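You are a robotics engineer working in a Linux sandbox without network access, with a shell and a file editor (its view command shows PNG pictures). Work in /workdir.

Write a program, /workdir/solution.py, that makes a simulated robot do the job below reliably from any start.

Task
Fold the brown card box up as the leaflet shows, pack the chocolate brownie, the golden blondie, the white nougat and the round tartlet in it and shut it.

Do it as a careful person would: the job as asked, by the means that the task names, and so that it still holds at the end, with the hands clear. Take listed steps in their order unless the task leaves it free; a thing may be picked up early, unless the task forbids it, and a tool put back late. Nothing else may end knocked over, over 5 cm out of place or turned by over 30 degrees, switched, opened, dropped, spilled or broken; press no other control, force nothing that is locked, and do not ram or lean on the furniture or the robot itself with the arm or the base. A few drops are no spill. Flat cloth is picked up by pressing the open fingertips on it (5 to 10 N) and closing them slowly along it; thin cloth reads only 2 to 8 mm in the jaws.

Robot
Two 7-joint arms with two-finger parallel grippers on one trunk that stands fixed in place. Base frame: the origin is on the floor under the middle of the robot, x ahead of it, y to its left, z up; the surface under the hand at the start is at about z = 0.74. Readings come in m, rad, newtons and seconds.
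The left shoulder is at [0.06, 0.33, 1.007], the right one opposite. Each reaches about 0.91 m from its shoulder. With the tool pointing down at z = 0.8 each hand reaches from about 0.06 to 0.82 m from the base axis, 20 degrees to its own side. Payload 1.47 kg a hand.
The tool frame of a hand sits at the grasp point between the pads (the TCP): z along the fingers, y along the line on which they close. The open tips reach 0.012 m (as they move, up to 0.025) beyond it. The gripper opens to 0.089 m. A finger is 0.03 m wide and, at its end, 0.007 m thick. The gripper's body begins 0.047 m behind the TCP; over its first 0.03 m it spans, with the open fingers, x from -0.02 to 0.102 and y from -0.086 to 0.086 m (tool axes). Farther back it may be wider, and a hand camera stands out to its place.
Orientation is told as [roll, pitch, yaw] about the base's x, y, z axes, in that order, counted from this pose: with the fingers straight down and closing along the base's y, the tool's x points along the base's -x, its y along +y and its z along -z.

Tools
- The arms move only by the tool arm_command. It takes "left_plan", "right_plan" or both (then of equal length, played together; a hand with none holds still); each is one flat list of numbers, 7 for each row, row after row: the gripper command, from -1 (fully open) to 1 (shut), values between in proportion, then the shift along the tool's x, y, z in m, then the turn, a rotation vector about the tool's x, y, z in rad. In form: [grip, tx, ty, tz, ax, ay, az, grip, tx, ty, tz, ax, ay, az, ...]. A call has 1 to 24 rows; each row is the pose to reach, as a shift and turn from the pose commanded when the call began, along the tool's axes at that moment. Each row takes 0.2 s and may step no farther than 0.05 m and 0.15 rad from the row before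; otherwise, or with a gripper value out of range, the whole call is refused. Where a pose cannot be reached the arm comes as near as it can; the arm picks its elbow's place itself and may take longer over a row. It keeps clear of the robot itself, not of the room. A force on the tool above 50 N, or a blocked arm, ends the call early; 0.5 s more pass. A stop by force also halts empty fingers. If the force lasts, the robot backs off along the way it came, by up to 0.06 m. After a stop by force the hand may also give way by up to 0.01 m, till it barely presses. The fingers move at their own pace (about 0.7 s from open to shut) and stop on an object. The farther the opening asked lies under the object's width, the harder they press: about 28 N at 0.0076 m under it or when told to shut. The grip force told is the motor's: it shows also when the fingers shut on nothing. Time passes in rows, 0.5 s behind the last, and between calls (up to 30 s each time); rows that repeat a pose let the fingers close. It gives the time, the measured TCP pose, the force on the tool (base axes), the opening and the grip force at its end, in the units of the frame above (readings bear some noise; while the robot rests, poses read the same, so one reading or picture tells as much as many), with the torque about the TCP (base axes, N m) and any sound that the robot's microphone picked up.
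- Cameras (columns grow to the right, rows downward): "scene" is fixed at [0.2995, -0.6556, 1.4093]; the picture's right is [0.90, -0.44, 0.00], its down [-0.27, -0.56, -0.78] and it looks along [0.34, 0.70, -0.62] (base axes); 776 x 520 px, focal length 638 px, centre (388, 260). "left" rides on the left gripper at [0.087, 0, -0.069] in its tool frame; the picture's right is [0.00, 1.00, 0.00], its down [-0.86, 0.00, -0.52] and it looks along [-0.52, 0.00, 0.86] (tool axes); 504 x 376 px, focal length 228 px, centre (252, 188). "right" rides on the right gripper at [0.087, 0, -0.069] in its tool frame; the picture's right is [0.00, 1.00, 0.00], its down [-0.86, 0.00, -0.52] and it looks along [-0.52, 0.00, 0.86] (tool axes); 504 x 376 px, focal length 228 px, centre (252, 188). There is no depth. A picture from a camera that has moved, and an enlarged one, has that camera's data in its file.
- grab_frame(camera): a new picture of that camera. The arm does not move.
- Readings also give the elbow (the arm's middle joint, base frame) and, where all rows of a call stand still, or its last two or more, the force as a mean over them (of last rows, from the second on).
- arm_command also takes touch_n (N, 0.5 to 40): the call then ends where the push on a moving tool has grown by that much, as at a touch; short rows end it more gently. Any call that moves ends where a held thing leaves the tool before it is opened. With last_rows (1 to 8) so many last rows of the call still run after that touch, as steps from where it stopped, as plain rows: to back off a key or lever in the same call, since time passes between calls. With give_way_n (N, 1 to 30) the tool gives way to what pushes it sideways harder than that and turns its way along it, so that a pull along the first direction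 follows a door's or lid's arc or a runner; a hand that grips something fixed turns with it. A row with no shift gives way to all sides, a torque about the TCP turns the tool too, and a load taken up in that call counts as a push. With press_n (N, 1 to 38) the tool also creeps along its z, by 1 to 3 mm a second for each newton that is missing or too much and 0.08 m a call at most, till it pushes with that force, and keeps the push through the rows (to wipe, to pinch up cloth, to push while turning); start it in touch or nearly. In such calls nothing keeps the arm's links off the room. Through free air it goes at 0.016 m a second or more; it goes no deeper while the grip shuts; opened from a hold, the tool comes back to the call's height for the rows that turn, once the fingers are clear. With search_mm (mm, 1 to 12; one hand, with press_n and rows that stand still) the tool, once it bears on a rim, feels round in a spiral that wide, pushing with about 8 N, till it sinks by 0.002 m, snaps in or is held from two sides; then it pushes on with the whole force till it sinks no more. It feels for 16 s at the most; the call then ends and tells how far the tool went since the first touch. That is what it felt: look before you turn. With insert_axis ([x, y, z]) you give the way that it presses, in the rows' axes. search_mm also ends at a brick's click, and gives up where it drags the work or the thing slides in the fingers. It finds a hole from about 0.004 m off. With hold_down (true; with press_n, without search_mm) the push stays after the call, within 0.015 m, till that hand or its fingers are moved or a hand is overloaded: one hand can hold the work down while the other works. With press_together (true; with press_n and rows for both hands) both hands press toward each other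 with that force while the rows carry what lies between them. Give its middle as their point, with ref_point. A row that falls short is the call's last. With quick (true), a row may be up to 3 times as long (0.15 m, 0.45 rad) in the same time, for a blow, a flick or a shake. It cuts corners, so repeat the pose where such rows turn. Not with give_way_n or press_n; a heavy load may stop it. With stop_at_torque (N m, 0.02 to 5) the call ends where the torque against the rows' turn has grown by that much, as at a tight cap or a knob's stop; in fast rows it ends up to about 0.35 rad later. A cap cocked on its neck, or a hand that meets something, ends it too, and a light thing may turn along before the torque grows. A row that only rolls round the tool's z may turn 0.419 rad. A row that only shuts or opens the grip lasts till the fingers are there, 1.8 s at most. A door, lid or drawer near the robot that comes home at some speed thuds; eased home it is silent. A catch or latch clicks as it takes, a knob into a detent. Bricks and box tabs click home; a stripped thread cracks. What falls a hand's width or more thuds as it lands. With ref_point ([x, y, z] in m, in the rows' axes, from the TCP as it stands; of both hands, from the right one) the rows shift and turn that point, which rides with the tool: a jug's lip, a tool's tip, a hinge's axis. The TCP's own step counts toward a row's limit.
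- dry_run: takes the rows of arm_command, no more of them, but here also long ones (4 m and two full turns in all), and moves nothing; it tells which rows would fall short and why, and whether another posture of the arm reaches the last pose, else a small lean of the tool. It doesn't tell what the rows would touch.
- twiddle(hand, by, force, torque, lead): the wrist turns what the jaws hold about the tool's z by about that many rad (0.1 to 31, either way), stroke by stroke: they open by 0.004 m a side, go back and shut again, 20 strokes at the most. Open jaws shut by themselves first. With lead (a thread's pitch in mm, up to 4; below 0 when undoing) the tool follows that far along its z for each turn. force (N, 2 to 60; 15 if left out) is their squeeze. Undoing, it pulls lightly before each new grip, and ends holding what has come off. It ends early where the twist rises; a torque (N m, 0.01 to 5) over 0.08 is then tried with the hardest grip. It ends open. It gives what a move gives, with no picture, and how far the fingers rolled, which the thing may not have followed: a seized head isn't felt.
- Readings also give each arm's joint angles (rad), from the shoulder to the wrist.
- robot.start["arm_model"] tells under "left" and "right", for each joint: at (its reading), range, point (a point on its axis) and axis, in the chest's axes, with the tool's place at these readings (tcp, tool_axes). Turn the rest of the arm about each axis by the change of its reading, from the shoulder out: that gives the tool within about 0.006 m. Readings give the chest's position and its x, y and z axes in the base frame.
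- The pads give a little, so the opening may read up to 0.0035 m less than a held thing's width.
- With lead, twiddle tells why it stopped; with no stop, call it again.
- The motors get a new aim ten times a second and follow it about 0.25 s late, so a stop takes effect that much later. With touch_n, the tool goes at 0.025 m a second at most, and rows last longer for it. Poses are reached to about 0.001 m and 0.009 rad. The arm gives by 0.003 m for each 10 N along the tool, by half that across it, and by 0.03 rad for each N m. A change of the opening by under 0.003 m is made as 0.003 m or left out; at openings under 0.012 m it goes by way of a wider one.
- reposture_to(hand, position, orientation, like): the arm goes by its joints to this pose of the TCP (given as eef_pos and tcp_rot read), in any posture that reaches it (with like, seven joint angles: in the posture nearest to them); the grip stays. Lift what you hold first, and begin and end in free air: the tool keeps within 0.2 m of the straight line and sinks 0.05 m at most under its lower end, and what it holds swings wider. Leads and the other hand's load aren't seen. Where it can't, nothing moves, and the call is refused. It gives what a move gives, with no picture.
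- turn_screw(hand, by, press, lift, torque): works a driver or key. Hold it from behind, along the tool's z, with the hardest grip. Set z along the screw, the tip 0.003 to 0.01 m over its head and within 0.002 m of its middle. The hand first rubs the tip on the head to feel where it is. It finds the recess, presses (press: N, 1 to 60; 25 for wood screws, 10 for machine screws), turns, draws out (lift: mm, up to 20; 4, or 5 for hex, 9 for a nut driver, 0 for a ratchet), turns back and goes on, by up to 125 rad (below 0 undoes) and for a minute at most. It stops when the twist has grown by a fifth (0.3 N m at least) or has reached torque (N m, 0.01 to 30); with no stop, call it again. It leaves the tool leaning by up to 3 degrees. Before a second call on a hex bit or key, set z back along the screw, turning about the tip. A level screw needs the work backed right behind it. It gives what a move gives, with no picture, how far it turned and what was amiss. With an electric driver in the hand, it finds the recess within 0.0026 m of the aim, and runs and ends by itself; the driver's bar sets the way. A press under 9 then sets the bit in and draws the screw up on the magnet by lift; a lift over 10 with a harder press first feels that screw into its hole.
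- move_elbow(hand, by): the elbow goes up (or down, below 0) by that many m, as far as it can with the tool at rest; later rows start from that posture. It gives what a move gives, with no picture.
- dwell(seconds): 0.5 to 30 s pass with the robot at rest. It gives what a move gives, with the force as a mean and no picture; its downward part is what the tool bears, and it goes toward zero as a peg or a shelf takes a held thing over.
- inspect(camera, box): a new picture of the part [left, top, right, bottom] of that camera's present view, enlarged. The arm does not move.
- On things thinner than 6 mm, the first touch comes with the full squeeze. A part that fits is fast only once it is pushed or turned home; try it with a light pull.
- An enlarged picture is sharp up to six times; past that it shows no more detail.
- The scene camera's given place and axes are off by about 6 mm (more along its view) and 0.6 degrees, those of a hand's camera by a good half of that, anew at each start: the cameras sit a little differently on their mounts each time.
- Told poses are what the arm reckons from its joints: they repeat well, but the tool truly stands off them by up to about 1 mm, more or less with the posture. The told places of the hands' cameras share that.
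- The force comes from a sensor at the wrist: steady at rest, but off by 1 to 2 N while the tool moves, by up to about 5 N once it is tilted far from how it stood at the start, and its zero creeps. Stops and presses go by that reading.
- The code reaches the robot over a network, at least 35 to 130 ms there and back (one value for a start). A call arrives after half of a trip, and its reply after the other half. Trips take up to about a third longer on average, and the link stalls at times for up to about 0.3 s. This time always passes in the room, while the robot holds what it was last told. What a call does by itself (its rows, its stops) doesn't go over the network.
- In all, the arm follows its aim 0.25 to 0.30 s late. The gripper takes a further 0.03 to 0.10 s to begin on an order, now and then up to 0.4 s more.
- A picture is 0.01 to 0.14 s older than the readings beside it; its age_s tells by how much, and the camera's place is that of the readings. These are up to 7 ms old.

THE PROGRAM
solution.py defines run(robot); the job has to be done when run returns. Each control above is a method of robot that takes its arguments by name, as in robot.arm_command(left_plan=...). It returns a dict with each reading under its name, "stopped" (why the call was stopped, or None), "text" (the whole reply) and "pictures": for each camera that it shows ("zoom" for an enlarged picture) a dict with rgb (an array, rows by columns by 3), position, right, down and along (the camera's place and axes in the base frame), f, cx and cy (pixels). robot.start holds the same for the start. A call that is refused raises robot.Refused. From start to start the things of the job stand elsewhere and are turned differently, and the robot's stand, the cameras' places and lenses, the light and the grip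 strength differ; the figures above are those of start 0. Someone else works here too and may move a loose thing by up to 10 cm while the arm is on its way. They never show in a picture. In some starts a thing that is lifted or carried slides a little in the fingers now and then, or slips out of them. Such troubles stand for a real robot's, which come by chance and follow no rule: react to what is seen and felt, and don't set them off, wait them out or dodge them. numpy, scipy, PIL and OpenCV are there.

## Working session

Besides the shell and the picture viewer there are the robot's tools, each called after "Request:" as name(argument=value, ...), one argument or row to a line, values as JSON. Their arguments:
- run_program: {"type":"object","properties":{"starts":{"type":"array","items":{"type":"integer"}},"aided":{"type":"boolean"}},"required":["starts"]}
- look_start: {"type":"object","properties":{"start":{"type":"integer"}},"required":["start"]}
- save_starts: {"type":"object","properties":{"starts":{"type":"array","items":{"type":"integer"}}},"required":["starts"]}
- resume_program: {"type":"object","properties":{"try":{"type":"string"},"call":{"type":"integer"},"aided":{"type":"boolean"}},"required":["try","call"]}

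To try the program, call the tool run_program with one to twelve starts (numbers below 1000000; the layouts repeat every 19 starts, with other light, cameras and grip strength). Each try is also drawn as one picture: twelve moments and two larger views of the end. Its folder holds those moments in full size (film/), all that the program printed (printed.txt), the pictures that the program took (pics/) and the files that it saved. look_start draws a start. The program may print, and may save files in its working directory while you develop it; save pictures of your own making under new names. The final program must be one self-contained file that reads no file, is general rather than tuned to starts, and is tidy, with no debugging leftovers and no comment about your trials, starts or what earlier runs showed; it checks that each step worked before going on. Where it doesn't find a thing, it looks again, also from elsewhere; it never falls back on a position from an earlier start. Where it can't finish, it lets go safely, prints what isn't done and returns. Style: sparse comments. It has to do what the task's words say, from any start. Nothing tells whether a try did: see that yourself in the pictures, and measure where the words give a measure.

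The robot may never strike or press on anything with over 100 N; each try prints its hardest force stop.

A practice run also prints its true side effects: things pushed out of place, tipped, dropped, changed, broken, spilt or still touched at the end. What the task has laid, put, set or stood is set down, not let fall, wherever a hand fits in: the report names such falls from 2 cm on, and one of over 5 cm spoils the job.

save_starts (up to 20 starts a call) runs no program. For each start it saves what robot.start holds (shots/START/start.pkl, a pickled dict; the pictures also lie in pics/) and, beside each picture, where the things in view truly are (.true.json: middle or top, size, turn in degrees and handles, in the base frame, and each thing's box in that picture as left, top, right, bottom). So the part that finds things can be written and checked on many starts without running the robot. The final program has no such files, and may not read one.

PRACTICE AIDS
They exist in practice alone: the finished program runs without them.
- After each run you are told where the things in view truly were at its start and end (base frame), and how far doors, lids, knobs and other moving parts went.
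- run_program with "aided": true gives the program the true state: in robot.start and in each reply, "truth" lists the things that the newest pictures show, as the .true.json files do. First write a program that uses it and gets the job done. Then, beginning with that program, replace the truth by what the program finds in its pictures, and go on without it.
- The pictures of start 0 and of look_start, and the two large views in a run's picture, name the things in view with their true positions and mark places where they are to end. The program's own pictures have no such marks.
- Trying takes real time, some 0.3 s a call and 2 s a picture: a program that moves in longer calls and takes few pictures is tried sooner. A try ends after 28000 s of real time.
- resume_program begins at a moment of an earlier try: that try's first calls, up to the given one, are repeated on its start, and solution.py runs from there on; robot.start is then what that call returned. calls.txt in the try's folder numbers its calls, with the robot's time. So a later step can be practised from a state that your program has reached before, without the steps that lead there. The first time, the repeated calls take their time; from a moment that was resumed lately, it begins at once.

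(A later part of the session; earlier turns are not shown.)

```bash
cd /workdir && wc -l dev/a?.py dev/dbg.py && cat dev/b.sh dev/sum.sh dev/ed.py && cat dev/a0.py
```

```text
  273 dev/a0.py
   79 dev/a1.py
  163 dev/a2.py
   60 dev/a3.py
  198 dev/a4.py
  171 dev/a5.py
  286 dev/a6.py
   51 dev/a7.py
  109 dev/dbg.py
 1390 total
#!/bin/bash
# b.sh [LAST] [run_dir step]  -> debug build; with run_dir+step prints the call to resume from
cd /workdir; cat dev/a[0-7].py dev/dbg.py > solution.py; echo "LAST = ${1:-99}" >> solution.py
if [ -n "$2" ]; then l=$(grep "^STATE {\"i\": $3," runs/$2/trace.txt | cut -c7-); echo "RESUME = [json.loads(r'''$l''')]" >> solution.py; echo "$l" | cut -c1-50; fi
python3 -m py_compile solution.py
#!/bin/bash
# sum.sh run -> one compact block per start
for d in /workdir/runs/$1_start*; do echo "## ${d##*_} $(grep '^== 99' $d/trace.txt | cut -d' ' -f4- | cut -c1-150)"; 
awk '/^==/{s=$2} /FAIL|WRONG|!!/ && !/heard: click, click$/ && !/stopped in row [0-9]* .left hand.: the force on the tool changed/ {print s": "$0}' $d/trace.txt | sed -E 's/(left|right) hand out of reach, approached as far as the arm can/OOR-\1/; s/ +/ /g; s/\|[lr]\[[^|!]*//g; s/(brownie|blondie|tartlet|nougat|box)\[[^ ]* //g' | cut -c1-150 | uniq | head -${2:-8}; done
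import os; os.chdir('/workdir/dev')
def sub(f, old, new, count=1):
    s = open(f).read(); assert old in s, (f, old[:50]); open(f, 'w').write(s.replace(old, new) if count == 0 else s.replace(old, new, count))
def cut(f, a, b, new):
    s = open(f).read(); i = s.index(a); j = s.index(b, i + 1) if b else len(s); open(f, 'w').write(s[:i] + new + s[j:])
"""Fold the card box from its flat blank, pack the four bakes in it and shut it."""
import math
import re
from contextlib import suppress

import cv2
import numpy as np
from scipy.ndimage import maximum_filter1d
from scipy.optimize import least_squares
from scipy.spatial.transform import Rotation as Rot

X, Y, Z = np.eye(3)
TABLE = 0.74
DOWN = np.diag([-1.0, 1.0, -1.0])
OPEN = 0.0888
HALF_FINGER = 0.015
CAMERA = np.array([0.087, 0, -0.069])
HANDS = ('left', 'right')
SHOULDER = {'left': (0.06, 0.33), 'right': (0.06, -0.33)}
STAY = (None, None, None)


class Failed(Exception):
    pass


# Geometry; all angles are in degrees.

def vec(*a):
    return np.array(a, float)


def norm(a):
    return float(np.linalg.norm(a))


def sin(deg):
    return math.sin(math.radians(deg))


def cos(deg):
    return math.cos(math.radians(deg))


def rot(axis, deg):
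    return Rot.from_rotvec(axis / norm(axis) * math.radians(deg)).as_matrix()


def wrap(deg, about=0.0, period=360):
    return (deg - about + period / 2) % period - period / 2 + about


def heading(v):
    return math.degrees(math.atan2(v[1], v[0]))


def toward(deg):
    return vec(cos(deg), sin(deg), 0)


def shares(n):
    return np.arange(1, n + 1) / n


def tip_reach(w):
    """How far the fingertips stand beyond the grasp point at an opening."""
    return float(np.interp(w, [0, 0.02, 0.04, 0.05, 0.06, 0.075, OPEN],
                           [0.0245, 0.0252, 0.0245, 0.0232, 0.0215, 0.0178, 0.0130]))


def upright(camera):
    """Tool axes with the fingers down and the camera toward a heading."""
    return rot(Z, camera + 180) @ DOWN


def lean_to(direction, deg):
    """The turn that tips the hand's back from the vertical toward a level direction."""
    return rot(np.cross(Z, direction), deg)


def split(R):
    """Tool axes as a lean (rotation vector) and the heading of the camera."""
    axis = np.cross(Z, -R[:, 2])
    lean = axis / max(norm(axis), 1e-9) * math.atan2(norm(axis), -R[2, 2])
    return lean, heading(Rot.from_rotvec(-lean).apply(R[:, 0]))


class Frame:
    def __init__(self, origin, yaw):
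        self.put(origin, yaw)

    def put(self, origin, yaw):
        self.o, self.yaw, self.R = np.array(origin, float), yaw, rot(Z, yaw)

    def at(self, p):
        return self.o + np.asarray(p) @ self.R.T

    def local(self, p):
        return (p - self.o) @ self.R

    def pose(self, tip, R, w, pad=None):
        """The hand pose that puts the middle of the tips, or the pad edge of the finger toward `pad`, at `tip`."""
        p = np.asarray(tip, float) - R[:, 2] * tip_reach(w)
        if pad is not None:
            p = p - R[:, 1] * math.copysign(w / 2, R[:, 1] @ pad)
        return self.at(p), self.R @ R, w


def pinned(point, place, yaw, tip=0.0):
    """The frame that has its own `point` at `place`, tipped about its x axis."""
    F = Frame(place, yaw)
    F.R = F.R @ rot(X, tip)
    F.o = F.at(-point)
    return F


# The arms

class Rig:
    """Both arms, driven by ways: lists of (position, axes, opening) in the base frame, None for no change."""

    def __init__(self, robot):
        self.robot, self.last, self.clicks = robot, robot.start, 0
        self.cmd = {h: [*self.pose(h), self.width(h)] for h in HANDS}
        self.mount = {h: np.zeros(6) for h in HANDS}

    def pose(self, h):
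        return np.array(self.last[h + '_eef_pos']), Rot.from_euler('xyz', self.last[h + '_tcp_rot']).as_matrix() @ DOWN

    def force(self, h):
        return np.array(self.last[h + '_ft_force'])

    def width(self, h):
        return self.last[h + '_grip_width']

    def squeeze(self, h):
        return self.last[h + '_grip_force']

    def holds(self, h):
        if self.squeeze(h) < 1:
            self.wait(0.5)
        return self.squeeze(h) >= 1

    def sync(self, h):
        self.cmd[h][:2] = self.pose(h)

    def rows(self, h, way, step):
        p, R, w = self.cmd[h]
        out = []
        for q, S, v in way:
            q, S, v = p if q is None else q, R if S is None else S, w if v is None else v
            turn = Rot.from_matrix(R.T @ S).as_rotvec()
            for t in shares(max(1, math.ceil(max(norm(q - p) / step, norm(turn) / 0.14) - 1e-6))):
                out.append((p + (q - p) * t, R @ Rot.from_rotvec(turn * t).as_matrix(), w + (v - w) * t))
            p, R, w = q, S, v
        return out

    def plan(self, h, rows):
        p, R, _ = self.cmd[h]
        return [float(x) for q, S, w in rows
                for x in (np.clip(1 - 2 * w / OPEN, -1, 1), *(R.T @ (q - p)), *Rot.from_matrix(R.T @ S).as_rotvec())]

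    def go(self, ways, step=0.04, holding=False, **options):
        """Play the ways of one or both hands; true if a touch that was asked for ended them."""
        for _ in range(60):
            if holding and not all(map(self.holds, ways)):
                raise Failed('a thing has slipped out of the fingers')
            plans = {h: self.rows(h, way, step) for h, way in ways.items()}
            wide = any(np.trace(self.cmd[h][1].T @ row[1]) < -0.7 for h in plans for row in plans[h][:24])
            n = min(max(map(len, plans.values())), 18 if wide else 24)
            part = {h: (rows + rows[-1:] * n)[:n] for h, rows in plans.items()}
            self.last = self.robot.arm_command(**{h + '_plan': self.plan(h, rows) for h, rows in part.items()}, **options)
            text, why, short = self.last['text'], self.last['stopped'], 0
            self.clicks += sum(line.count('click') for line in text.splitlines() if line.startswith('heard'))
            row = re.search(r'row (\d+)', why or '')
            n = min(n, int(row.group(1))) if row else n
            for h, rows in part.items():
                self.cmd[h] = list(rows[n - 1])
                if why or h + ' hand out of reach' in text:
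                    self.sync(h)
                    short = max(short, norm(self.cmd[h][0] - rows[-1][0]))
            if why and 'left the tool' not in why:
                if 'touch_n' in options:
                    return True
                raise Failed('a hand has run into something')
            if not why and all(len(rows) <= n for rows in plans.values()):
                if short > 0.012:
                    raise Failed('an arm does not reach')
                return False
            ways = {h: rows[n:] or rows[-1:] for h, rows in plans.items()}
        raise Failed('a move does not come to its end')

    def move(self, h, *way, **options):
        return self.go({h: way}, **options)

    def shift(self, h, d, **options):
        return self.move(h, (self.cmd[h][0] + d, None, None), **options)

    def swing(self, h, goal):
        """A straight way to a pose, rolling the way round that the wrist has room for."""
        (p, R, w), (q, S, v) = self.cmd[h], goal
        (lean0, turn0), (lean1, turn1) = split(R), split(S)
        roll = math.degrees(self.last[h + '_joint angles'][6]) * (1 if h == 'left' else -1)
        turn0 = wrap(turn0, heading(p[:2] - SHOULDER[h]) + roll)
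        turn1 = wrap(turn1, heading(q[:2] - SHOULDER[h]))
        return [(p + (q - p) * t, Rot.from_rotvec(lean0 + (lean1 - lean0) * t).as_matrix() @ upright(turn0 + (turn1 - turn0) * t),
                 w + (v - w) * t) for t in shares(max(1, math.ceil(abs(turn1 - turn0) / 40)))]

    def travel(self, **goals):
        self.go({h: self.swing(h, goal) + [STAY] for h, goal in goals.items()})
        for h in goals:
            self.sync(h)

    def settle(self, **goals):
        """Travel through free air and take up the easy posture, out of which the arms wind themselves as they work."""
        self.rise()
        with suppress(Failed):
            self.travel(**goals)
        for h, (p, R, _) in goals.items():
            with suppress(self.robot.Refused):
                self.reposture(h, p, R)

    def rise(self, height=0.2):
        low = [h for h in HANDS if self.pose(h)[0][2] < TABLE + height - 0.01]
        if low:
            with suppress(Failed):
                self.go({h: [(vec(*self.pose(h)[0][:2], TABLE + height), None, None)] for h in low}, step=0.025)

    def withdraw(self):
        """Let go and back the hands off along their fingers."""
        for h in HANDS:
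            self.sync(h)
            p, R, _ = self.cmd[h]
            with suppress(Failed, self.robot.Refused):
                self.move(h, (None, None, min(OPEN, self.width(h) + 0.015)), STAY, STAY, (p - R[:, 2] * 0.06, None, None), step=0.015)
        self.rise()

    def stiffly(self, **goals):
        """Go to poses under load, making up for what the arms give."""
        self.go({h: [goal, STAY] for h, goal in goals.items()}, step=0.006)
        self.go({h: [(2 * p - self.pose(h)[0], None, None)] for h, (p, _, _) in goals.items()}, step=0.006)

    def give(self, h, force):
        """How far the command has to lead the hand for it to push with `force`."""
        r = self.cmd[h][0] - (*SHOULDER[h], 1.007)
        along = r * (r @ force) / (r @ r)
        return 0.00035 * along + 0.0021 * (r @ r) * (force - along)

    def bear(self, h, force, zero, within=2.0):
        """With the hand in touch, bring its push to `force`; gives the push reached."""
        for _ in range(6):
            missing = force - (zero - self.force(h))
            if norm(missing) < within:
                break
            self.shift(h, 0.9 * self.give(h, missing), step=0.006)
        return zero - self.force(h)

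    def wait(self, seconds):
        self.last = self.robot.dwell(seconds=seconds)

    def reposture(self, h, p, R):
        self.last = self.robot.reposture_to(hand=h, position=list(map(float, p)), like=[-0.5, 0.5, 0.8, 1.6, -0.4, 1.3, 0.0],
                                            orientation=Rot.from_matrix(R @ DOWN).as_euler('xyz').tolist())
        self.sync(h)

    def look(self, h):
        return View(self.robot.grab_frame(camera=h)['pictures'][h], self.mount[h], self.width(h))


def looking(target, camera, height, lean=0.0, w=OPEN):
    """A hand pose whose camera stands `height` over `target` and shows it clear of the fingers."""
    R = lean_to(-toward(camera), lean) @ upright(camera)
    return target + height * (Z + toward(camera) * sin(16 - lean)) - R @ CAMERA, R, w
```

```bash
cd /workdir && cat dev/a1.py dev/a2.py
```

```text
# The blank, in the frame of its base: x to the right, y toward the lid.

HALF_X, HALF_Y, EAR_Y, WALL, RIM, CARD = 0.0865, 0.0765, 0.0732, 0.045, 0.0068, 0.003
INNER, LID, LID_X, FLAP = 0.0455, 0.1433, 0.0822, 0.037
MIDDLE = vec(0, 0.06, 0)
TOE = vec(0, -HALF_Y - CARD / 2, 0)
OUTLINE = np.array([(s * x, y, 0) for s in (-1, 1)
                    for x, y in ((0.08, -0.176), (0.132, -0.131), (0.132, 0.126), (0.12, 0.24), (0.065, 0.302))])

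# How a line looks: the contrast of a dark line, of a cut edge's dots or, below 0, of a change of shade
SCORE, CUT, CORNER = 0.04, 0.1, -0.08

# name: parent, middle of the crease, way out from it, length, half width
PANELS = {'front': (None, (0, -HALF_Y), -Y, WALL, 0.083),
          'rim': ('front', (0, -HALF_Y - WALL), -Y, RIM, 0.083),
          'inner': ('rim', (0, -HALF_Y - WALL - RIM), -Y, INNER, 0.08),
          'back': (None, (0, HALF_Y), Y, WALL, 0.083),
          'lid': ('back', (0, HALF_Y + WALL), Y, LID, LID_X),
          'tuck': ('lid', (0, HALF_Y + WALL + LID), Y, FLAP, 0.076),
          **{('side', s): (None, (s * HALF_X, 0), s * X, WALL, 0.074) for s in (-1, 1)},
          **{('wing', s): ('lid', (s * LID_X, 0.2), s * X, FLAP, 0.055) for s in (-1, 1)},
          **{('ear', s, e): (('side', s), (s * (HALF_X + WALL / 2), e * EAR_Y), e * Y, 0.055, 0.02)
             for s in (-1, 1) for e in (-1, 1)}}


def unfold(folds):
    """Each panel's crease middle, way out, way along the crease and inward normal."""
    moved, out = {None: (np.eye(3), np.zeros(3))}, {}
    for name, (parent, middle, way, _, _) in PANELS.items():
        (R, t), hinge, axis = moved[parent], vec(*middle, CARD / 2), np.cross(way, Z)
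        S = R @ rot(axis, folds.get(name, 0))
        moved[name] = S, R @ hinge + t - S @ hinge
        out[name] = R @ hinge + t, S @ way, S @ axis, S @ Z
    return out


def strokes(middle, along, half, look):
    n = max(1, round(half / 0.009))
    return [np.r_[middle + along * half * u, along, look] for u in (2 * np.arange(n) + 1) / n - 1]


def edge_lines(folds, name):
    """Strokes on the cut edge that is on top of a side wall or an ear, else on the outside of a panel's crease."""
    panels, (parent, _, _, length, half) = unfold(folds), PANELS[name]
    hinge, way, along, normal = panels[name]
    if name[0] == 'side':
        return strokes(hinge + way * (length - 0.0005), along, half, CUT)
    if name[0] == 'ear':
        return strokes(hinge + way * 0.022 + panels[parent][1] * 0.0201, way, 0.014, CUT) * 2
    corner = normal + (panels[parent][3] if parent else Z)
    return strokes(hinge - corner / norm(corner) * 0.0018, along, half - 0.004, CORNER)


def box_lines(folds):
    """Short strokes (place, direction, look) on the parts whose place is certain."""
    out = []
    for name, (hinge, way, along, normal) in unfold(folds).items():
        if not folds.get(name) and normal[2] > 0.99 and name not in ('rim', 'inner'):
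            line = strokes(hinge + normal * CARD / 2, along, PANELS[name][4] - 0.003, SCORE)
            out += [s for s in line if name != 'front' or not 0.022 < abs(s[0]) < 0.068]
    raised = [name for name in folds if name[0] in ('side', 'ear') and folds[name] > 70]
    if 'front' in folds:
        raised += ['front', 'rim', 'inner'] + ['back', 'lid', 'tuck'] * ('lid' in folds)
    out += [line for name in raised for line in edge_lines(folds, name)]
    return np.array(out)


def unhidden(lines, folds, eye):
    """Which strokes no raised panel hides from a point."""
    P, seen = lines[:, :3], np.ones(len(lines), bool)
    for name, (hinge, way, along, normal) in unfold(folds).items():
        if hinge[2] + way[2] * 0.01 > CARD:
            t = (hinge - P) @ normal / ((eye - P) @ normal)
            hit = P + t[:, None] * (eye - P) - hinge
            u, v = hit @ way, hit @ along
            seen &= ~((t > 0) & (t < 1) & (u > -0.001) & (u < PANELS[name][3] - 0.001) & (np.abs(v) < PANELS[name][4]))
    return seen


# Seeing

FINE = 0.0004


class View:
    def __init__(self, picture, mount=np.zeros(6), opening=None):
        self.f, self.middle = picture['f'], vec(picture['cx'], picture['cy']) - 0.5
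        self.told = np.array(picture['position']), np.column_stack([picture[k] for k in ('right', 'down', 'along')])
        self.remount(mount)
        self.colour = np.log(np.asarray(picture['rgb'], 'f4') + 10)
        if opening is not None:
            self.colour[self.fingers(opening)] = np.nan
        self.grey = self.colour.mean(2)

    def remount(self, mount):
        p, R = self.told
        self.p, self.R = p + R @ mount[:3], R @ Rot.from_rotvec(mount[3:]).as_matrix()

    def fingers(self, w):
        mask, axes = np.zeros(self.colour.shape[:2], 'u1'), np.array([(0, 1, 0), (-0.857, 0, -0.515), (-0.515, 0, 0.857)])
        for s in (-1, 1):
            corners = [(x, s * (w / 2 + y), tip_reach(w) + z) for x in (-0.02, 0.02)
                       for y, z in ((-0.004, 0.003), (0.011, 0.003), (0.026, -0.046), (-0.004, -0.075), (0.06, -0.075))]
            q = (corners - CAMERA) @ axes.T
            cv2.fillConvexPoly(mask, cv2.convexHull((q[:, :2] / q[:, 2:] * self.f + self.middle).astype('i4')), 1)
        mask[-25:] = 1
        return mask > 0

    def pixel(self, P):
        q = (P - self.p) @ self.R
        return q[..., :2] / np.maximum(q[..., 2:], 1e-3) * self.f + self.middle

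    def ray(self, uv):
        return np.concatenate([(uv - self.middle) / self.f, np.ones_like(uv[..., :1])], -1) @ self.R.T

    def sample(self, image, P):
        """The image's values at points of the room; NaN where it does not show them."""
        uv = np.clip(self.pixel(P), -9, 9999).astype('f4')
        values = cv2.remap(image, uv.reshape(len(uv), -1, 2), None, cv2.INTER_LINEAR, borderValue=(np.nan,) * 3)
        return values.reshape(uv.shape[:-1] + image.shape[2:])


def grid(middle, half, step, z):
    x, y = (middle[i] + step * np.arange(-round(half / step), round(half / step) + 1) for i in (0, 1))
    return np.stack(np.meshgrid(x, y, [z], indexing='ij'), -1)[:, :, 0]


def blur(image, sigma):
    return cv2.GaussianBlur(image, (2 * math.ceil(2 * sigma) + 1,) * 2, sigma)


def search(view, folds, middle, half, yaws, step=0.003):
    """The place and turn, within `half` of `middle`, at which the most lines of the box show."""
    n, pad, lines = 2 * round(half / step) + 1, round(0.29 / step), box_lines(folds)
    layers, images = {}, (blur(view.grey, 0.7), -blur(np.abs(view.grey - blur(view.grey, 1.2)), 0.7))
    for z, cut in {(line[2].round(3), line[6] == CUT) for line in lines}:
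        flat = blur(view.sample(images[int(cut)], grid(middle, (n // 2 + pad) * step, step, TABLE + z)), 0.8)
        layers[z, cut] = [np.nan_to_num(cv2.Sobel(flat, -1, i, j)) for i, j in ((0, 1), (1, 0), (0, 2), (1, 1), (2, 0))]
    best = -np.inf, None
    for yaw in yaws:
        F = Frame((*middle[:2], TABLE), yaw)
        total, shown = np.zeros((n, n), 'f4'), {}
        for line in lines[unhidden(lines, folds, F.local(view.p))] if folds else lines:
            z, (a, b, _), look = line[2].round(3), F.R @ line[3:6], line[6]
            key = z, round(abs(line[3]), 1), look
            if key not in shown:
                x, y, xx, xy, yy = layers[z, look == CUT]
                ridge = (b * b - a * a) * (xx - yy) - 4 * a * b * xy if look > 0 else (abs(a * y - b * x) - abs(a * x + b * y)) / 4
                shown[key] = np.clip(ridge / (1.5 * abs(look)), -1, 1).astype('f4')
            i, j = np.round((F.R @ line[:3])[:2] / step).astype(int) + pad
            total += shown[key][i:i + n, j:j + n]
        i, j = np.unravel_index(total.argmax(), total.shape)
        if total[i, j] > best[0]:
            best = total[i, j], Frame(F.o + step * vec(i - n // 2, j - n // 2, 0), yaw)
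    return best[1]


def evidence(view, B, lines, folds, gate):
    """The strokes in view, the directions across them, and how well a line shows at each offset up to `gate`."""
    P, T = B.at(lines[:, :3]), lines[:, 3:6] @ B.R.T
    N = np.cross(T, P - view.p)
    N /= np.linalg.norm(N, axis=1)[:, None]
    k, flank = round(gate / FINE), 11
    u, v = FINE * np.arange(-k - flank - 4, k + flank + 5), np.linspace(-0.008, 0.008, 17)
    strips = view.sample(view.grey, P[:, None, None] + u[:, None, None] * N[:, None, None] + v[:, None] * T[:, None, None])
    profile = np.where(lines[:, 6:] == CUT, -np.abs(strips[..., 3:] - strips[..., :-3]).mean(2), strips.mean(2))
    smooth = np.lib.stride_tricks.sliding_window_view(profile, 9, 1) @ np.hanning(11)[1:-1] / 5
    at = lambda shift: smooth[:, flank + shift:flank + shift + 2 * k + 1]
    ridge = np.minimum((at(-flank) + at(flank)) / 2 - at(0), 4 * (np.minimum(at(-flank), at(flank)) - at(0)))
    strength = np.where(lines[:, 6:] > 0, ridge, np.abs(at(2) - at(-2))) / np.abs(lines[:, 6:])
    seen, strength = np.isfinite(strength[:, k]) & unhidden(lines, folds, B.local(view.p)), np.nan_to_num(strength)
    peaks = np.tanh(np.maximum(strength, 0)) * (strength == maximum_filter1d(strength, 9))
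    spread = np.exp(-0.5 * (np.subtract.outer(*[np.arange(2 * k + 1)] * 2) * FINE / 0.0012) ** 2)
    return lines[seen], N[seen], (peaks[seen, None] * spread).max(2)


def nudged(B, x):
    return Frame(B.o + (x[0], x[1], 0), B.yaw + 300 * x[2])


def refine(views, B, folds):
    """The frame near B that lays the box's lines on those of the pictures, and how well they fit both ways (1 at most)."""
    lines = box_lines(folds)
    for half in (0.01, 0.002):
        moves = np.stack(np.meshgrid(*[np.linspace(-half, half, 17)] * 3), -1).reshape(-1, 3)
        L, N, shown = map(np.concatenate, zip(*[evidence(view, B, lines, folds, 2 * half) for view in views]))
        effect = np.c_[N[:, :2], np.cross(B.at(L[:, :3]) - B.o, N)[:, 2] * math.radians(300)]
        offsets = np.round(moves @ effect.T / FINE).astype(int) + shown.shape[1] // 2
        fits = shown[np.arange(len(L)), np.clip(offsets, 0, shown.shape[1] - 1)]
        i = np.argmax(fits.sum(1) - np.sum((moves / 0.006) ** 2, 1))
        B, across = nudged(B, moves[i]), np.abs(L[:, 3]) > 0.7
    return B, min(fits[i, group].sum() / max(8, group.sum()) for group in (across, ~across))


def showing(views, B, folds, names):
    """How well the edges of the named panels show where these folds put them (1 at most)."""
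    lines = np.array([line for name in names for line in edge_lines(folds, name)])
    shown = [evidence(view, B, lines, folds, 0.004)[2] for view in views]
    return sum(s[:, s.shape[1] // 2].sum() for s in shown) / max(len(lines), sum(map(len, shown)))


def gauge(views, B, name, angles, edges=None):
    """Note and give the fold at which a panel's edges show best; 0 if they show at none."""
    fit, angle = max((showing(views, B, {**B.folds, name: a}, edges or [name]), a) for a in angles)
    B.folds[name] = angle if fit > 0.3 else 0
    return B.folds[name]


def matches(view, B, lines):
    """The strokes that show in the picture, and their pixels."""
    L, N, shown = evidence(view, B, lines, {}, 0.004)
    offsets, clear = FINE * (shown.argmax(1) - shown.shape[1] // 2), shown.max(1) > 0.5
    return L[clear], view.pixel(B.at(L[:, :3]) + N * offsets[:, None])[clear]


def misses(view, B, lines, uv):
    N = np.cross(lines[:, 3:6] @ B.R.T, view.ray(uv))
    return np.sum((B.at(lines[:, :3]) - view.p) * N, 1) / np.linalg.norm(N, axis=1)


def fit_mounts(views, B):
    """The blank's frame and how the cameras really sit, from (hand, view) pairs of the flat blank."""
    lines, found = box_lines({}), []
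    for h, view in views:
        C, _ = refine([view], search(view, {}, B.o, 0.021, B.yaw + np.arange(-4, 5)), {})
        found.append((h, view, *matches(view, C, lines)))

    def mounts(x):
        return dict(zip(HANDS, x[3:].reshape(2, 6)))

    def off(x):
        for h, view, _, _ in found:
            view.remount(mounts(x)[h])
        return np.concatenate([misses(view, nudged(B, x), L, uv) for _, view, L, uv in found]
                              + [x[3:] * np.tile(np.repeat((0.15, 0.1), 3), 2)])

    x = least_squares(off, np.zeros(15)).x
    x = least_squares(off, x, loss='cauchy', f_scale=0.001).x
    off(x)
    return nudged(B, x), mounts(x), min(np.mean(np.abs(misses(view, nudged(B, x), L, uv)) < 0.0013) for _, view, L, uv in found)
```

```bash
cd /workdir && cat dev/a3.py dev/a4.py dev/a5.py
```

```text
BOARD, FLOOR, BAKE_TOP = TABLE + 0.01, TABLE + CARD, 0.015
# name: width, round or not, the mix of log colours that is about 1 higher on its top than around it
BAKES = {'chocolate brownie': (0.048, False, (-0.8, -0.8, 0)),
         'golden blondie': (0.048, False, (1.5, 1.5, -3)),
         'white nougat': (0.048, False, (-1.3, 0, 2.1)),
         'round tartlet': (0.052, True, (0, -0.6, -0.6))}


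def outline(is_round):
    """Points and outward normals on a square bake's edge, or on that of the tartlet's filling."""
    if is_round:
        N = np.array([toward(a) for a in range(0, 360, 18)])
        return 0.022 * N, N
    N = np.repeat([X, Y, -X, -Y], 5, 0)
    return 0.0237 * N + np.cross(Z, N) * np.tile(np.linspace(-0.018, 0.018, 5), 4)[:, None], N


def spot_bake(view, name, middle, half, foot=BOARD):
    """Where within `half` of `middle` a bake's outline fits best, and how well (1 at most)."""
    _, is_round, mix = BAKES[name]
    tone, (edge, normals), yaw = view.colour @ np.array(mix, 'f4'), outline(is_round), 0
    pixel = norm(view.p - (*middle[:2], foot)) / view.f
    for half, step, turn in ((half, 0.004, 15), (0.004, 0.001, 3), (0.001, 0.00033, 1)):
        places, gap, fits = grid(middle, half, step, foot).reshape(-1, 1, 3), max(0.75 * step, 1.2 * pixel, 0.001), []
        soft = blur(tone, max(0.5, 0.5 * gap / pixel))
        for a in [0] if is_round else yaw + turn * np.arange(-3, 4):
            P, N = places + edge @ rot(Z, a).T, normals @ rot(Z, a).T
            P[..., 2] += BAKE_TOP * (is_round | (np.sum(N * (view.p - P), -1) < 0))
            score = np.tanh(2 * np.nan_to_num(view.sample(soft, P - N * gap) - view.sample(soft, P + N * gap))).mean(1)
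            fits.append((score.max(), a, places[score.argmax(), 0]))
        score, yaw, middle = max(fits, key=lambda fit: fit[0])
    return Frame(middle, yaw), score


def free_depth(views):
    """The x of the table's near edge and of the leaflet's foot, where the wood's warm colour ends."""
    G = grid((0.55, -0.1), 0.42, 0.004, TABLE)
    a, b = (view.sample(blur(view.colour[..., 0] - view.colour[..., 2], 1), G) for view in views)
    warm = np.where(np.isnan(a), b, a)
    rows = np.array([np.median(row[np.isfinite(row)]) if np.isfinite(row).any() else np.nan for row in warm])
    i = np.nanargmax((rows[4:] - rows[:-4])[:100]) + 2
    edge = G[i, 0, 0]
    pale = (warm < np.nanmedian(rows[i + 3:i + 60]) - 0.17) & (G[..., 1] < 0.02) & (G[..., 0] > edge + 0.45)
    far = G[pale.sum(1) > 8, 0, 0]
    return edge, far.min() if len(far) else 1.0


def floor_view(view, B):
    """The colours in the box on the level of a bake's top, in steps of 2 mm."""
    return view.sample(blur(view.colour, 1), B.at(grid((0, 0), 0.08, 0.002, CARD + BAKE_TOP)))


def landed(before, after):
    """Where in the box a bake has come to lie, from the change of hue between two floor views; None if nothing has."""
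    change = np.nan_to_num(after - before - np.nanmedian(after - before, (0, 1))).std(2)
    cover = cv2.blur(np.clip(change / 0.1, 0, 1).astype('f4'), (23, 23), borderType=cv2.BORDER_CONSTANT)
    i, j = np.unravel_index(cover.argmax(), cover.shape)
    return 0.002 * vec(i - 40, j - 40, 0) if cover.max() > 0.5 else None


# Finding things

PARKED = {'left': (vec(0.44, 0.2, 1.0), upright(0), OPEN), 'right': (vec(0.42, -0.46, 1.0), upright(0), OPEN)}


class Box(Frame):
    """The base of the box, its folds so far, the free room around it and where the bakes were last seen."""

    def __init__(self):
        super().__init__((0.55, -0.15, TABLE), -100)
        self.folds, self.bakes = {}, {}
        self.edge = self.far = self.side = self.floor = None


def apart(F, G):
    return norm(F.o - G.o) + 0.002 * abs(F.yaw - G.yaw)


def overview(g, **places):
    R = lean_to(-X, 30) @ upright(0)
    g.settle(**{h: (vec(*p, 1.1), R, OPEN) for h, p in places.items()})
    return [g.look(h) for h in places]


def find_box(g, B):
    for place in ((0.44, -0.2), (0.36, -0.3), (0.5, -0.1), (0.36, -0.1)):
        view, = overview(g, right=place)
        F, fit = refine([view], search(view, B.folds, (place[0] + 0.09, place[1] + 0.04), 0.3, np.arange(-280, 80, 2)), B.folds)
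        if fit > 0.4:
            return B.put(F.o, F.yaw)
    raise Failed('the box is not to be seen')


def find_bake(g, name, view=None):
    for place in ((0.44, 0.2), (0.36, 0.3), (0.5, 0.1), (0.4, 0.0)):
        view = view or overview(g, left=place)[0]
        F, fit = spot_bake(view, name, (0.55, place[1]), 0.3)
        if fit > 0.58:
            return F
        view = None
    raise Failed(f'the {name} is not to be seen')


def survey(g, B):
    for h, y in zip(HANDS, (0.25, -0.3)):
        g.reposture(h, (0.45, y, 1.0), upright(0))
    views = overview(g, left=(0.44, 0.2), right=(0.44, -0.2))
    B.edge, B.far = free_depth(views)
    B.bakes = {name: find_bake(g, name, views[0]) for name in BAKES}
    B.side = min(F.o[1] for F in B.bakes.values()) - 0.08
    find_box(g, B)


def above(B, hands=HANDS, camera=0, height=0.3):
    middle = B.at((0, -0.025 if 'lid' in B.folds else 0.02, 0))
    return {h: looking(middle + Y * y, camera, height, 10) for h, y in zip(hands, (0.12, -0.12))}


def calibrate(g, B):
    for _ in range(3):
        views = []
        for camera, height in ((55, 0.24), (-60, 0.22), (0, 0.3)):
            g.travel(**above(B, HANDS, camera, height))
            views += [(h, g.look(h)) for h in HANDS]
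        F, mounts, fit = fit_mounts(views, B)
        if fit > 0.6:
            g.mount = mounts
            return B.put(F.o, F.yaw)
        g.settle(left=PARKED['left'])
        find_box(g, B)
    raise Failed('the views of the blank do not agree')


def locate(views, B):
    """The best fit near the last place or anywhere around it; the walls leave the place along them open, so that is tried in steps."""
    guesses = B, search(views[0], B.folds, B.o, 0.12, B.yaw + np.arange(-40, 41, 2))
    fits = [refine(views, Frame(F.at(Y * y), F.yaw), B.folds) for F in guesses for y in np.linspace(-0.033, 0.033, 7)]
    return max(fits, key=lambda found: found[1] - min(0.12, 5 * apart(found[0], B)))


def view_box(g, B, hands=HANDS):
    """Look at the box from above and note where it is; gives the views."""
    for _ in range(4):
        g.settle(**above(B, hands))
        views = [g.look(h) for h in hands]
        F, fit = locate(views, B)
        if fit < 0.35:
            g.settle(left=PARKED['left'])
            find_box(g, B)
            g.settle(right=PARKED['right'])
            continue
        off = apart(F, B)
        B.put(F.o, F.yaw)
        if off < 0.04:
            return views
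    raise Failed('the box cannot be made out from above')


def approach(g, B, poses, hands=HANDS):
    """Take the hands to their poses over the box, and after it if it has been moved meanwhile."""
    for _ in range(3):
        g.travel(**poses())
        was, (F, fit) = Frame(B.o, B.yaw), refine([g.look(h) for h in hands], B, B.folds)
        if fit > 0.4 and apart(F, B) < 0.008:
            return
        view_box(g, B, hands)
        if apart(was, B) < 0.005:
            return g.travel(**poses())
        if 'front' not in B.folds:
            bring(g, B)
            view_box(g, B)
    raise Failed('the box does not stay in its place')


# Sliding the blank to where both hands can work on it

def work_place(B):
    """Lid away from the robot and clear of the board, with the far ear in the left arm's reach."""
    x, y = max(B.edge + 0.2, min(0.52, B.far - 0.32)), min(-0.13, B.side - 0.18)
    reach = math.sqrt(0.748 ** 2 - (y - 0.26) ** 2) - 0.08
    return Frame((min(x, max(reach, B.edge + 0.11)), y, TABLE), float(np.interp(x, (0.43, 0.52, 0.64), (-112, -100, -95))))


def way_to(B, goal, share):
    """Frames along a share of the way, shifted off the board and the leaflet."""
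    out = [Frame(B.o, B.yaw)]
    for t in np.linspace(0, share, 7):
        F = pinned(MIDDLE, B.at(MIDDLE) * (1 - t) + goal.at(MIDDLE) * t, B.yaw + (goal.yaw - B.yaw) * t)
        over = F.at(OUTLINE).max(0) - (max(B.far, goal.o[0] + 0.32) - 0.01, B.side - 0.01, np.inf)
        out.append(Frame(F.o - np.maximum(over, 0), F.yaw))
    return out


def pick_spots(B, frames):
    """Two small flat panels, far apart, that stay on the table and in reach."""
    spots = [hinge + way * PANELS[name][3] / 2 for name, (hinge, way, _, normal) in unfold(B.folds).items()
             if (name in ('inner', 'tuck') or name[0] in ('ear', 'wing')) and normal[2] > 0.99]
    best = -np.inf, None
    for a in spots:
        for b in spots:
            P, Q = (np.array([F.at(s)[:2] for F in frames]) for s in (a, b))
            far = np.array([np.linalg.norm(p - SHOULDER[h], axis=1) for h, p in zip(HANDS, (P, Q))])
            apart, beside = norm(a - b), (P - Q)[:, 1].min()
            if apart > 0.19 and beside > 0.05 and 0.3 < far.min() and far.max() < 0.8 and min(P[:, 0].min(), Q[:, 0].min()) > B.edge + 0.025:
                best = max(best, (min(apart, 0.3) + min(beside, 0.2) - 2 * max(0, far.max() - 0.68), (a, b)), key=lambda c: c[0])
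    return best[1]


def fingertip(h, p):
    """The pose that sets the edge of the shut fingers on p."""
    away = vec(*(p[:2] - SHOULDER[h]), 0)
    R = lean_to(-away, np.interp(norm(away), (0.6, 0.8), (10, 27))) @ upright(heading(away))
    return p + R[:, 0] * HALF_FINGER - R[:, 2] * tip_reach(0), R, 0


def drag(g, B, goal):
    for share in (1, 0.75, 0.55, 0.4, 0.25, 0.12):
        frames = way_to(B, goal, share)
        spots = pick_spots(B, frames)
        if spots:
            break
    else:
        raise Failed('the blank is out of reach')
    at = lambda F, z: {h: fingertip(h, F.at(s) + Z * z) for h, s in zip(HANDS, spots)}
    g.travel(**at(B, 0.1))
    g.go({h: [pose] for h, pose in at(B, 0.012).items()}, step=0.025)
    zero = {h: g.force(h) for h in HANDS}
    g.go({h: [pose] for h, pose in at(B, 0.001).items()}, step=0.004)
    lead = {}
    for h, pose in at(B, 0).items():
        g.bear(h, -8 * Z, zero[h])
        lead[h] = g.cmd[h][0] - pose[0]
    for F, G in zip(frames, frames[1:]):
        start, end = at(F, 0), at(G, 0)
        n = math.ceil(max(norm(end[h][0] - start[h][0]) for h in HANDS) / 0.012)
        if n:
            ways = {}
            for h in HANDS:
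                (p, _, _), (q, R, _) = start[h], end[h]
                lead[h] += g.give(h, Z * (g.force(h) - zero[h] - 8 * Z)) * 0.7
                pull = g.give(h, 3 * (q - p) / max(norm(q - p), 0.01))
                turn = Rot.from_matrix(R @ g.cmd[h][1].T).as_rotvec()
                ways[h] = [(p + (q - p) * t + lead[h] + pull, Rot.from_rotvec(turn * t).as_matrix() @ g.cmd[h][1], 0) for t in shares(n)]
            g.go(ways)
    g.go({h: [(g.pose(h)[0] + Z * z, None, None) for z in (0.004, 0.1)] for h in HANDS})


def bring(g, B):
    goal = work_place(B)
    for _ in range(8):
        if abs(goal.yaw - B.yaw) < 5 and (np.abs(goal.o - B.o) < (0.011, 0.025, 1)).all():
            return
        drag(g, B, goal)
        g.settle(left=PARKED['left'])
        find_box(g, B)
    raise Failed('the blank does not slide to its place')


# Side walls and ears

HAND_OF = {-1: 'left', 1: 'right'}
UNSURE = 45


def hold(g, B, h, spot, R, force):
    g.move(h, B.pose((*spot, 0.010), R, 0), step=0.025)
    zero = g.force(h)
    g.move(h, B.pose((*spot, 0.002), R, 0), step=0.004)
    g.bear(h, B.R @ force, zero)


def let_go(g, h, height=0.1):
    p = g.pose(h)[0]
    g.move(h, (p + Z * 0.002, None, None), (vec(p[0], p[1], TABLE + height), None, None), step=0.015)


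def crease_in(g):
    """Card keeps more of a fold that is held for a while."""
    g.wait(6)


def holding(side):
    return (-side * 0.035, 0.0), lean_to(-side * X, 20) @ upright(90 + 90 * side)


class Crease:
    """A crease on the table and the hand that works on the panel beyond it."""

    def __init__(self, g, B, h, point, out, length, camera):
        self.g, self.B, self.h, self.point, self.out, self.length, self.camera = g, B, h, point, out, length, camera

    def pad(self, u, z, tilt, w=0.04):
        return self.B.pose(self.point + self.out * u + Z * z, lean_to(self.out, tilt) @ upright(self.camera), w, self.out)

    def face(self, a, r, tilt):
        return self.pad(r * cos(a) + CARD / 2 * sin(a), r * sin(a) + CARD / 2 * (1 - cos(a)), tilt)

    def ready(self, z):
        return self.pad(self.length + 0.008, z, 5, 0.07)

    def lift(self, top, push=18, spring=4.4):
        """Press a pad against the flat panel's edge and carry the edge up by friction."""
        g, h, L, out = self.g, self.h, self.length, self.B.R @ self.out
        for _ in range(3):
            g.move(h, self.ready(0.007), step=0.025)
            zero = g.force(h)
            g.move(h, self.ready(-0.001), step=0.004)
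            g.bear(h, -3 * Z, zero, 1.5)
            g.shift(h, -0.012 * out, step=0.004)
            first = -push * out - 3 * Z
            g.bear(h, first, zero, 1.5)
            (p, R, w), way = g.cmd[h], []
            for a in (0.5, 1, 2, *range(4, top + 1, 3)):
                force = -push * (cos(a) * out + sin(a) * Z) + spring * min(1, a / 12) * (cos(a) * Z - sin(a) * out)
                way.append((p + L * ((cos(a) - 1) * out + sin(a) * Z) + g.give(h, force - first), R, w))
            g.move(h, *way, step=0.02)
            carried = norm(g.force(h) - zero) > 6
            g.move(h, self.ready(L * sin(top)), step=0.01)
            if carried:
                return
        raise Failed('the edge of a wall slips off the finger')


def raise_side(g, B, side):
    h, other, (spot, R) = HAND_OF[side], HAND_OF[-side], holding(side)
    c = Crease(g, B, h, vec(side * HALF_X, 0, 0), side * X, WALL, 90)
    approach(g, B, lambda: {other: B.pose((*spot, 0.09), R, 0), h: c.ready(0.08)})
    hold(g, B, other, spot, R, (side * 6, 0, -32))
    if B.folds.get(('side', side), 0) < 14:
        c.lift(44)
    g.move(h, c.pad(WALL + 0.012, 0.005, 25))
    g.move(h, c.pad(0.03, 0.010, 25), c.face(60, 0.028, 25), step=0.006)
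    g.move(h, *[c.face(a, 0.03, 20) for a in np.linspace(70, 152, 8)], step=0.008)
    crease_in(g)
    g.move(h, *[c.face(a, 0.03, 20) for a in (110, 90, 70, 50)], c.pad(0.035, 0.075, 20, 0.05))
    let_go(g, other)
    B.folds['side', side] = UNSURE
    return gauge(view_box(g, B), B, ('side', side), range(14, 100, 2)) > 70


def fold_ear(g, B, side, end):
    """Push the ear in with the back of a finger, then wipe it round onto its wall."""
    h, tight, clear = HAND_OF[side], 0.03 if end < 0 else 0.019, 0.068 if end < 0 else 0.058
    up, inward = vec(side * cos(85), 0, sin(85)), vec(-side * sin(85), 0, cos(85))
    R = lean_to(-Y, 15 if end > 0 else 0) @ upright(90)
    hinge = vec(side * HALF_X, end * (EAR_Y + 0.002), CARD / 2)

    def outer(n, t, z=0.009):
        return B.pose(hinge + (-side * n, end * t, z), lean_to(side * X, 10) @ R, 0.04, side * X)

    def inner(n, t, w, height=0.026):
        return B.pose(hinge + end * t * Y + up * height + inward * n, lean_to(side * X, 5) @ R, w, inward)

    g.move(h, outer(-0.022, 0.042, 0.085), outer(-0.022, 0.042), step=0.02)
    g.move(h, outer(0.015, 0.038), outer(0.036, 0.021), STAY, STAY, step=0.008)
    g.move(h, outer(0.015, clear, 0.015), inner(0.022, clear, 0.05), step=0.015)
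    g.move(h, inner(0.026, 0.005, 0.05), inner(0.026, -0.032, 0.04), inner(tight - CARD / 2, -0.032, tight), STAY, step=0.008)
    crease_in(g)
    g.move(h, inner(0.03, -0.03, 0.032), inner(0.03, 0.02, 0.032), inner(0.022, 0.04, 0.04), inner(0.015, 0.04, 0.04, 0.085), step=0.012)


def fold_ears(g, B, side):
    h, other, (spot, R) = HAND_OF[side], HAND_OF[-side], holding(side)
    approach(g, B, lambda: {other: B.pose((*spot, 0.09), R, 0), h: B.pose((side * 0.1, 0, 0.1), upright(90), 0.06)})
    hold(g, B, other, spot, R, (0, 0, -15))
    for end in (-1, 1):
        if B.folds.get(('ear', side, end), 0) < 78:
            fold_ear(g, B, side, end)
    let_go(g, other)
    views = view_box(g, B)
    gauge(views, B, ('side', side), range(50, 100, 2))
    return min([gauge(views, B, ('ear', side, end), range(10, 125, 3)) for end in (-1, 1)]) >= 78


# The front wall, rolled over the ears until its tabs click into the slots

def raise_front(g, B):
    h, spot, R = 'left', (0.005, 0.045), lean_to(X + Y / 2, 22) @ upright(0)
    edge = Crease(g, B, h, vec(0, -HALF_Y - 0.048, 0), -Y, 0.0485, 180)
    for _ in range(3):
        g.travel(left=edge.ready(0.1))
        approach(g, B, lambda: dict(left=edge.ready(0.1), right=B.pose((*spot, 0.09), R, 0)))
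        overhang = B.edge + 0.2 - B.o[0]
        if overhang < 0.012:
            break
        hold(g, B, 'right', spot, R, (0, 0, -8))
        g.shift('right', X * overhang + g.give('right', 3 * X), step=0.012)
        let_go(g, 'right')
        B.put(B.o + X * overhang, B.yaw)
        view_box(g, B)
    hold(g, B, 'right', spot, R, (0, -6, -32))
    edge.lift(55)
    c = Crease(g, B, h, vec(-0.035, -HALF_Y, 0), -Y, 0.0965, 180)
    g.move(h, c.pad(0.11, 0.005, 25))
    zero = g.force(h)
    g.move(h, c.pad(0.080, 0.009, 25), step=0.006)
    g.move(h, *[c.pad(0.076 * cos(a), 0.076 * sin(a), 25, 0.03) for a in range(15, 105, 8)], step=0.012)
    g.move(h, *[c.pad(-0.003 + 0.034 * cos(a), 0.053 + 0.034 * sin(a), 25, 0.025) for a in (135, 150, 165, 180)], step=0.006)
    return norm(g.force(h) - zero) > 2.5


def roll_front(g, B):
    h, clicks = 'left', g.clicks

    def finger(y, z, tilt, w):
        return B.pose((-0.035, y - HALF_Y, z), lean_to(-Y, tilt) @ lean_to(-X, 8) @ upright(180), w, Y)

    g.move(h, finger(0.040, 0.056, 15, 0.003), STAY, STAY, finger(0.039, 0.055, -3, 0.003))
    g.move(h, *[finger(0.038, 0.054, -6, w) for w in np.linspace(0.01, 0.066, 8)], STAY)
    g.move(h, finger(0.038, 0.052, 25, 0.066), finger(0.037, 0.050, 30, 0.044), step=0.003)
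    let_go(g, 'right')
    for y, z in ((0.036, 0.042), (0.034, 0.035), (0.030, 0.028), (0.023, 0.022), (0.014, 0.018), (0.007, 0.014), (0, 0.01)):
        across = vec(y + 0.002, max(0, z - 0.026))
        g.move(h, finger(y, z, heading(across), norm(across)), STAY, step=0.006)
    on_rim = lambda z: B.pose((0.045, 0.004 - HALF_Y, z), lean_to(X, 15) @ upright(0), 0)
    g.travel(right=on_rim(0.09))
    g.move('right', on_rim(0.056))
    zero = g.force('right')
    for _ in range(12):
        if g.clicks >= clicks + 2 or norm(g.force('right') - zero) > 42:
            break
        g.shift('right', g.give('right', -4 * Z) * (1, 1, 0) - 0.003 * Z, step=0.002)
    let_go(g, 'right', 0.12)
    g.move(h, (None, None, 0.035), STAY, STAY)
    g.shift(h, Z * 0.1)
    B.folds.update({'front': 90, 'rim': 77, 'inner': 103, ('side', -1): 89, ('side', 1): 89, ('ear', -1, -1): 90, ('ear', 1, -1): 90})
    return g.clicks >= clicks + 2
```

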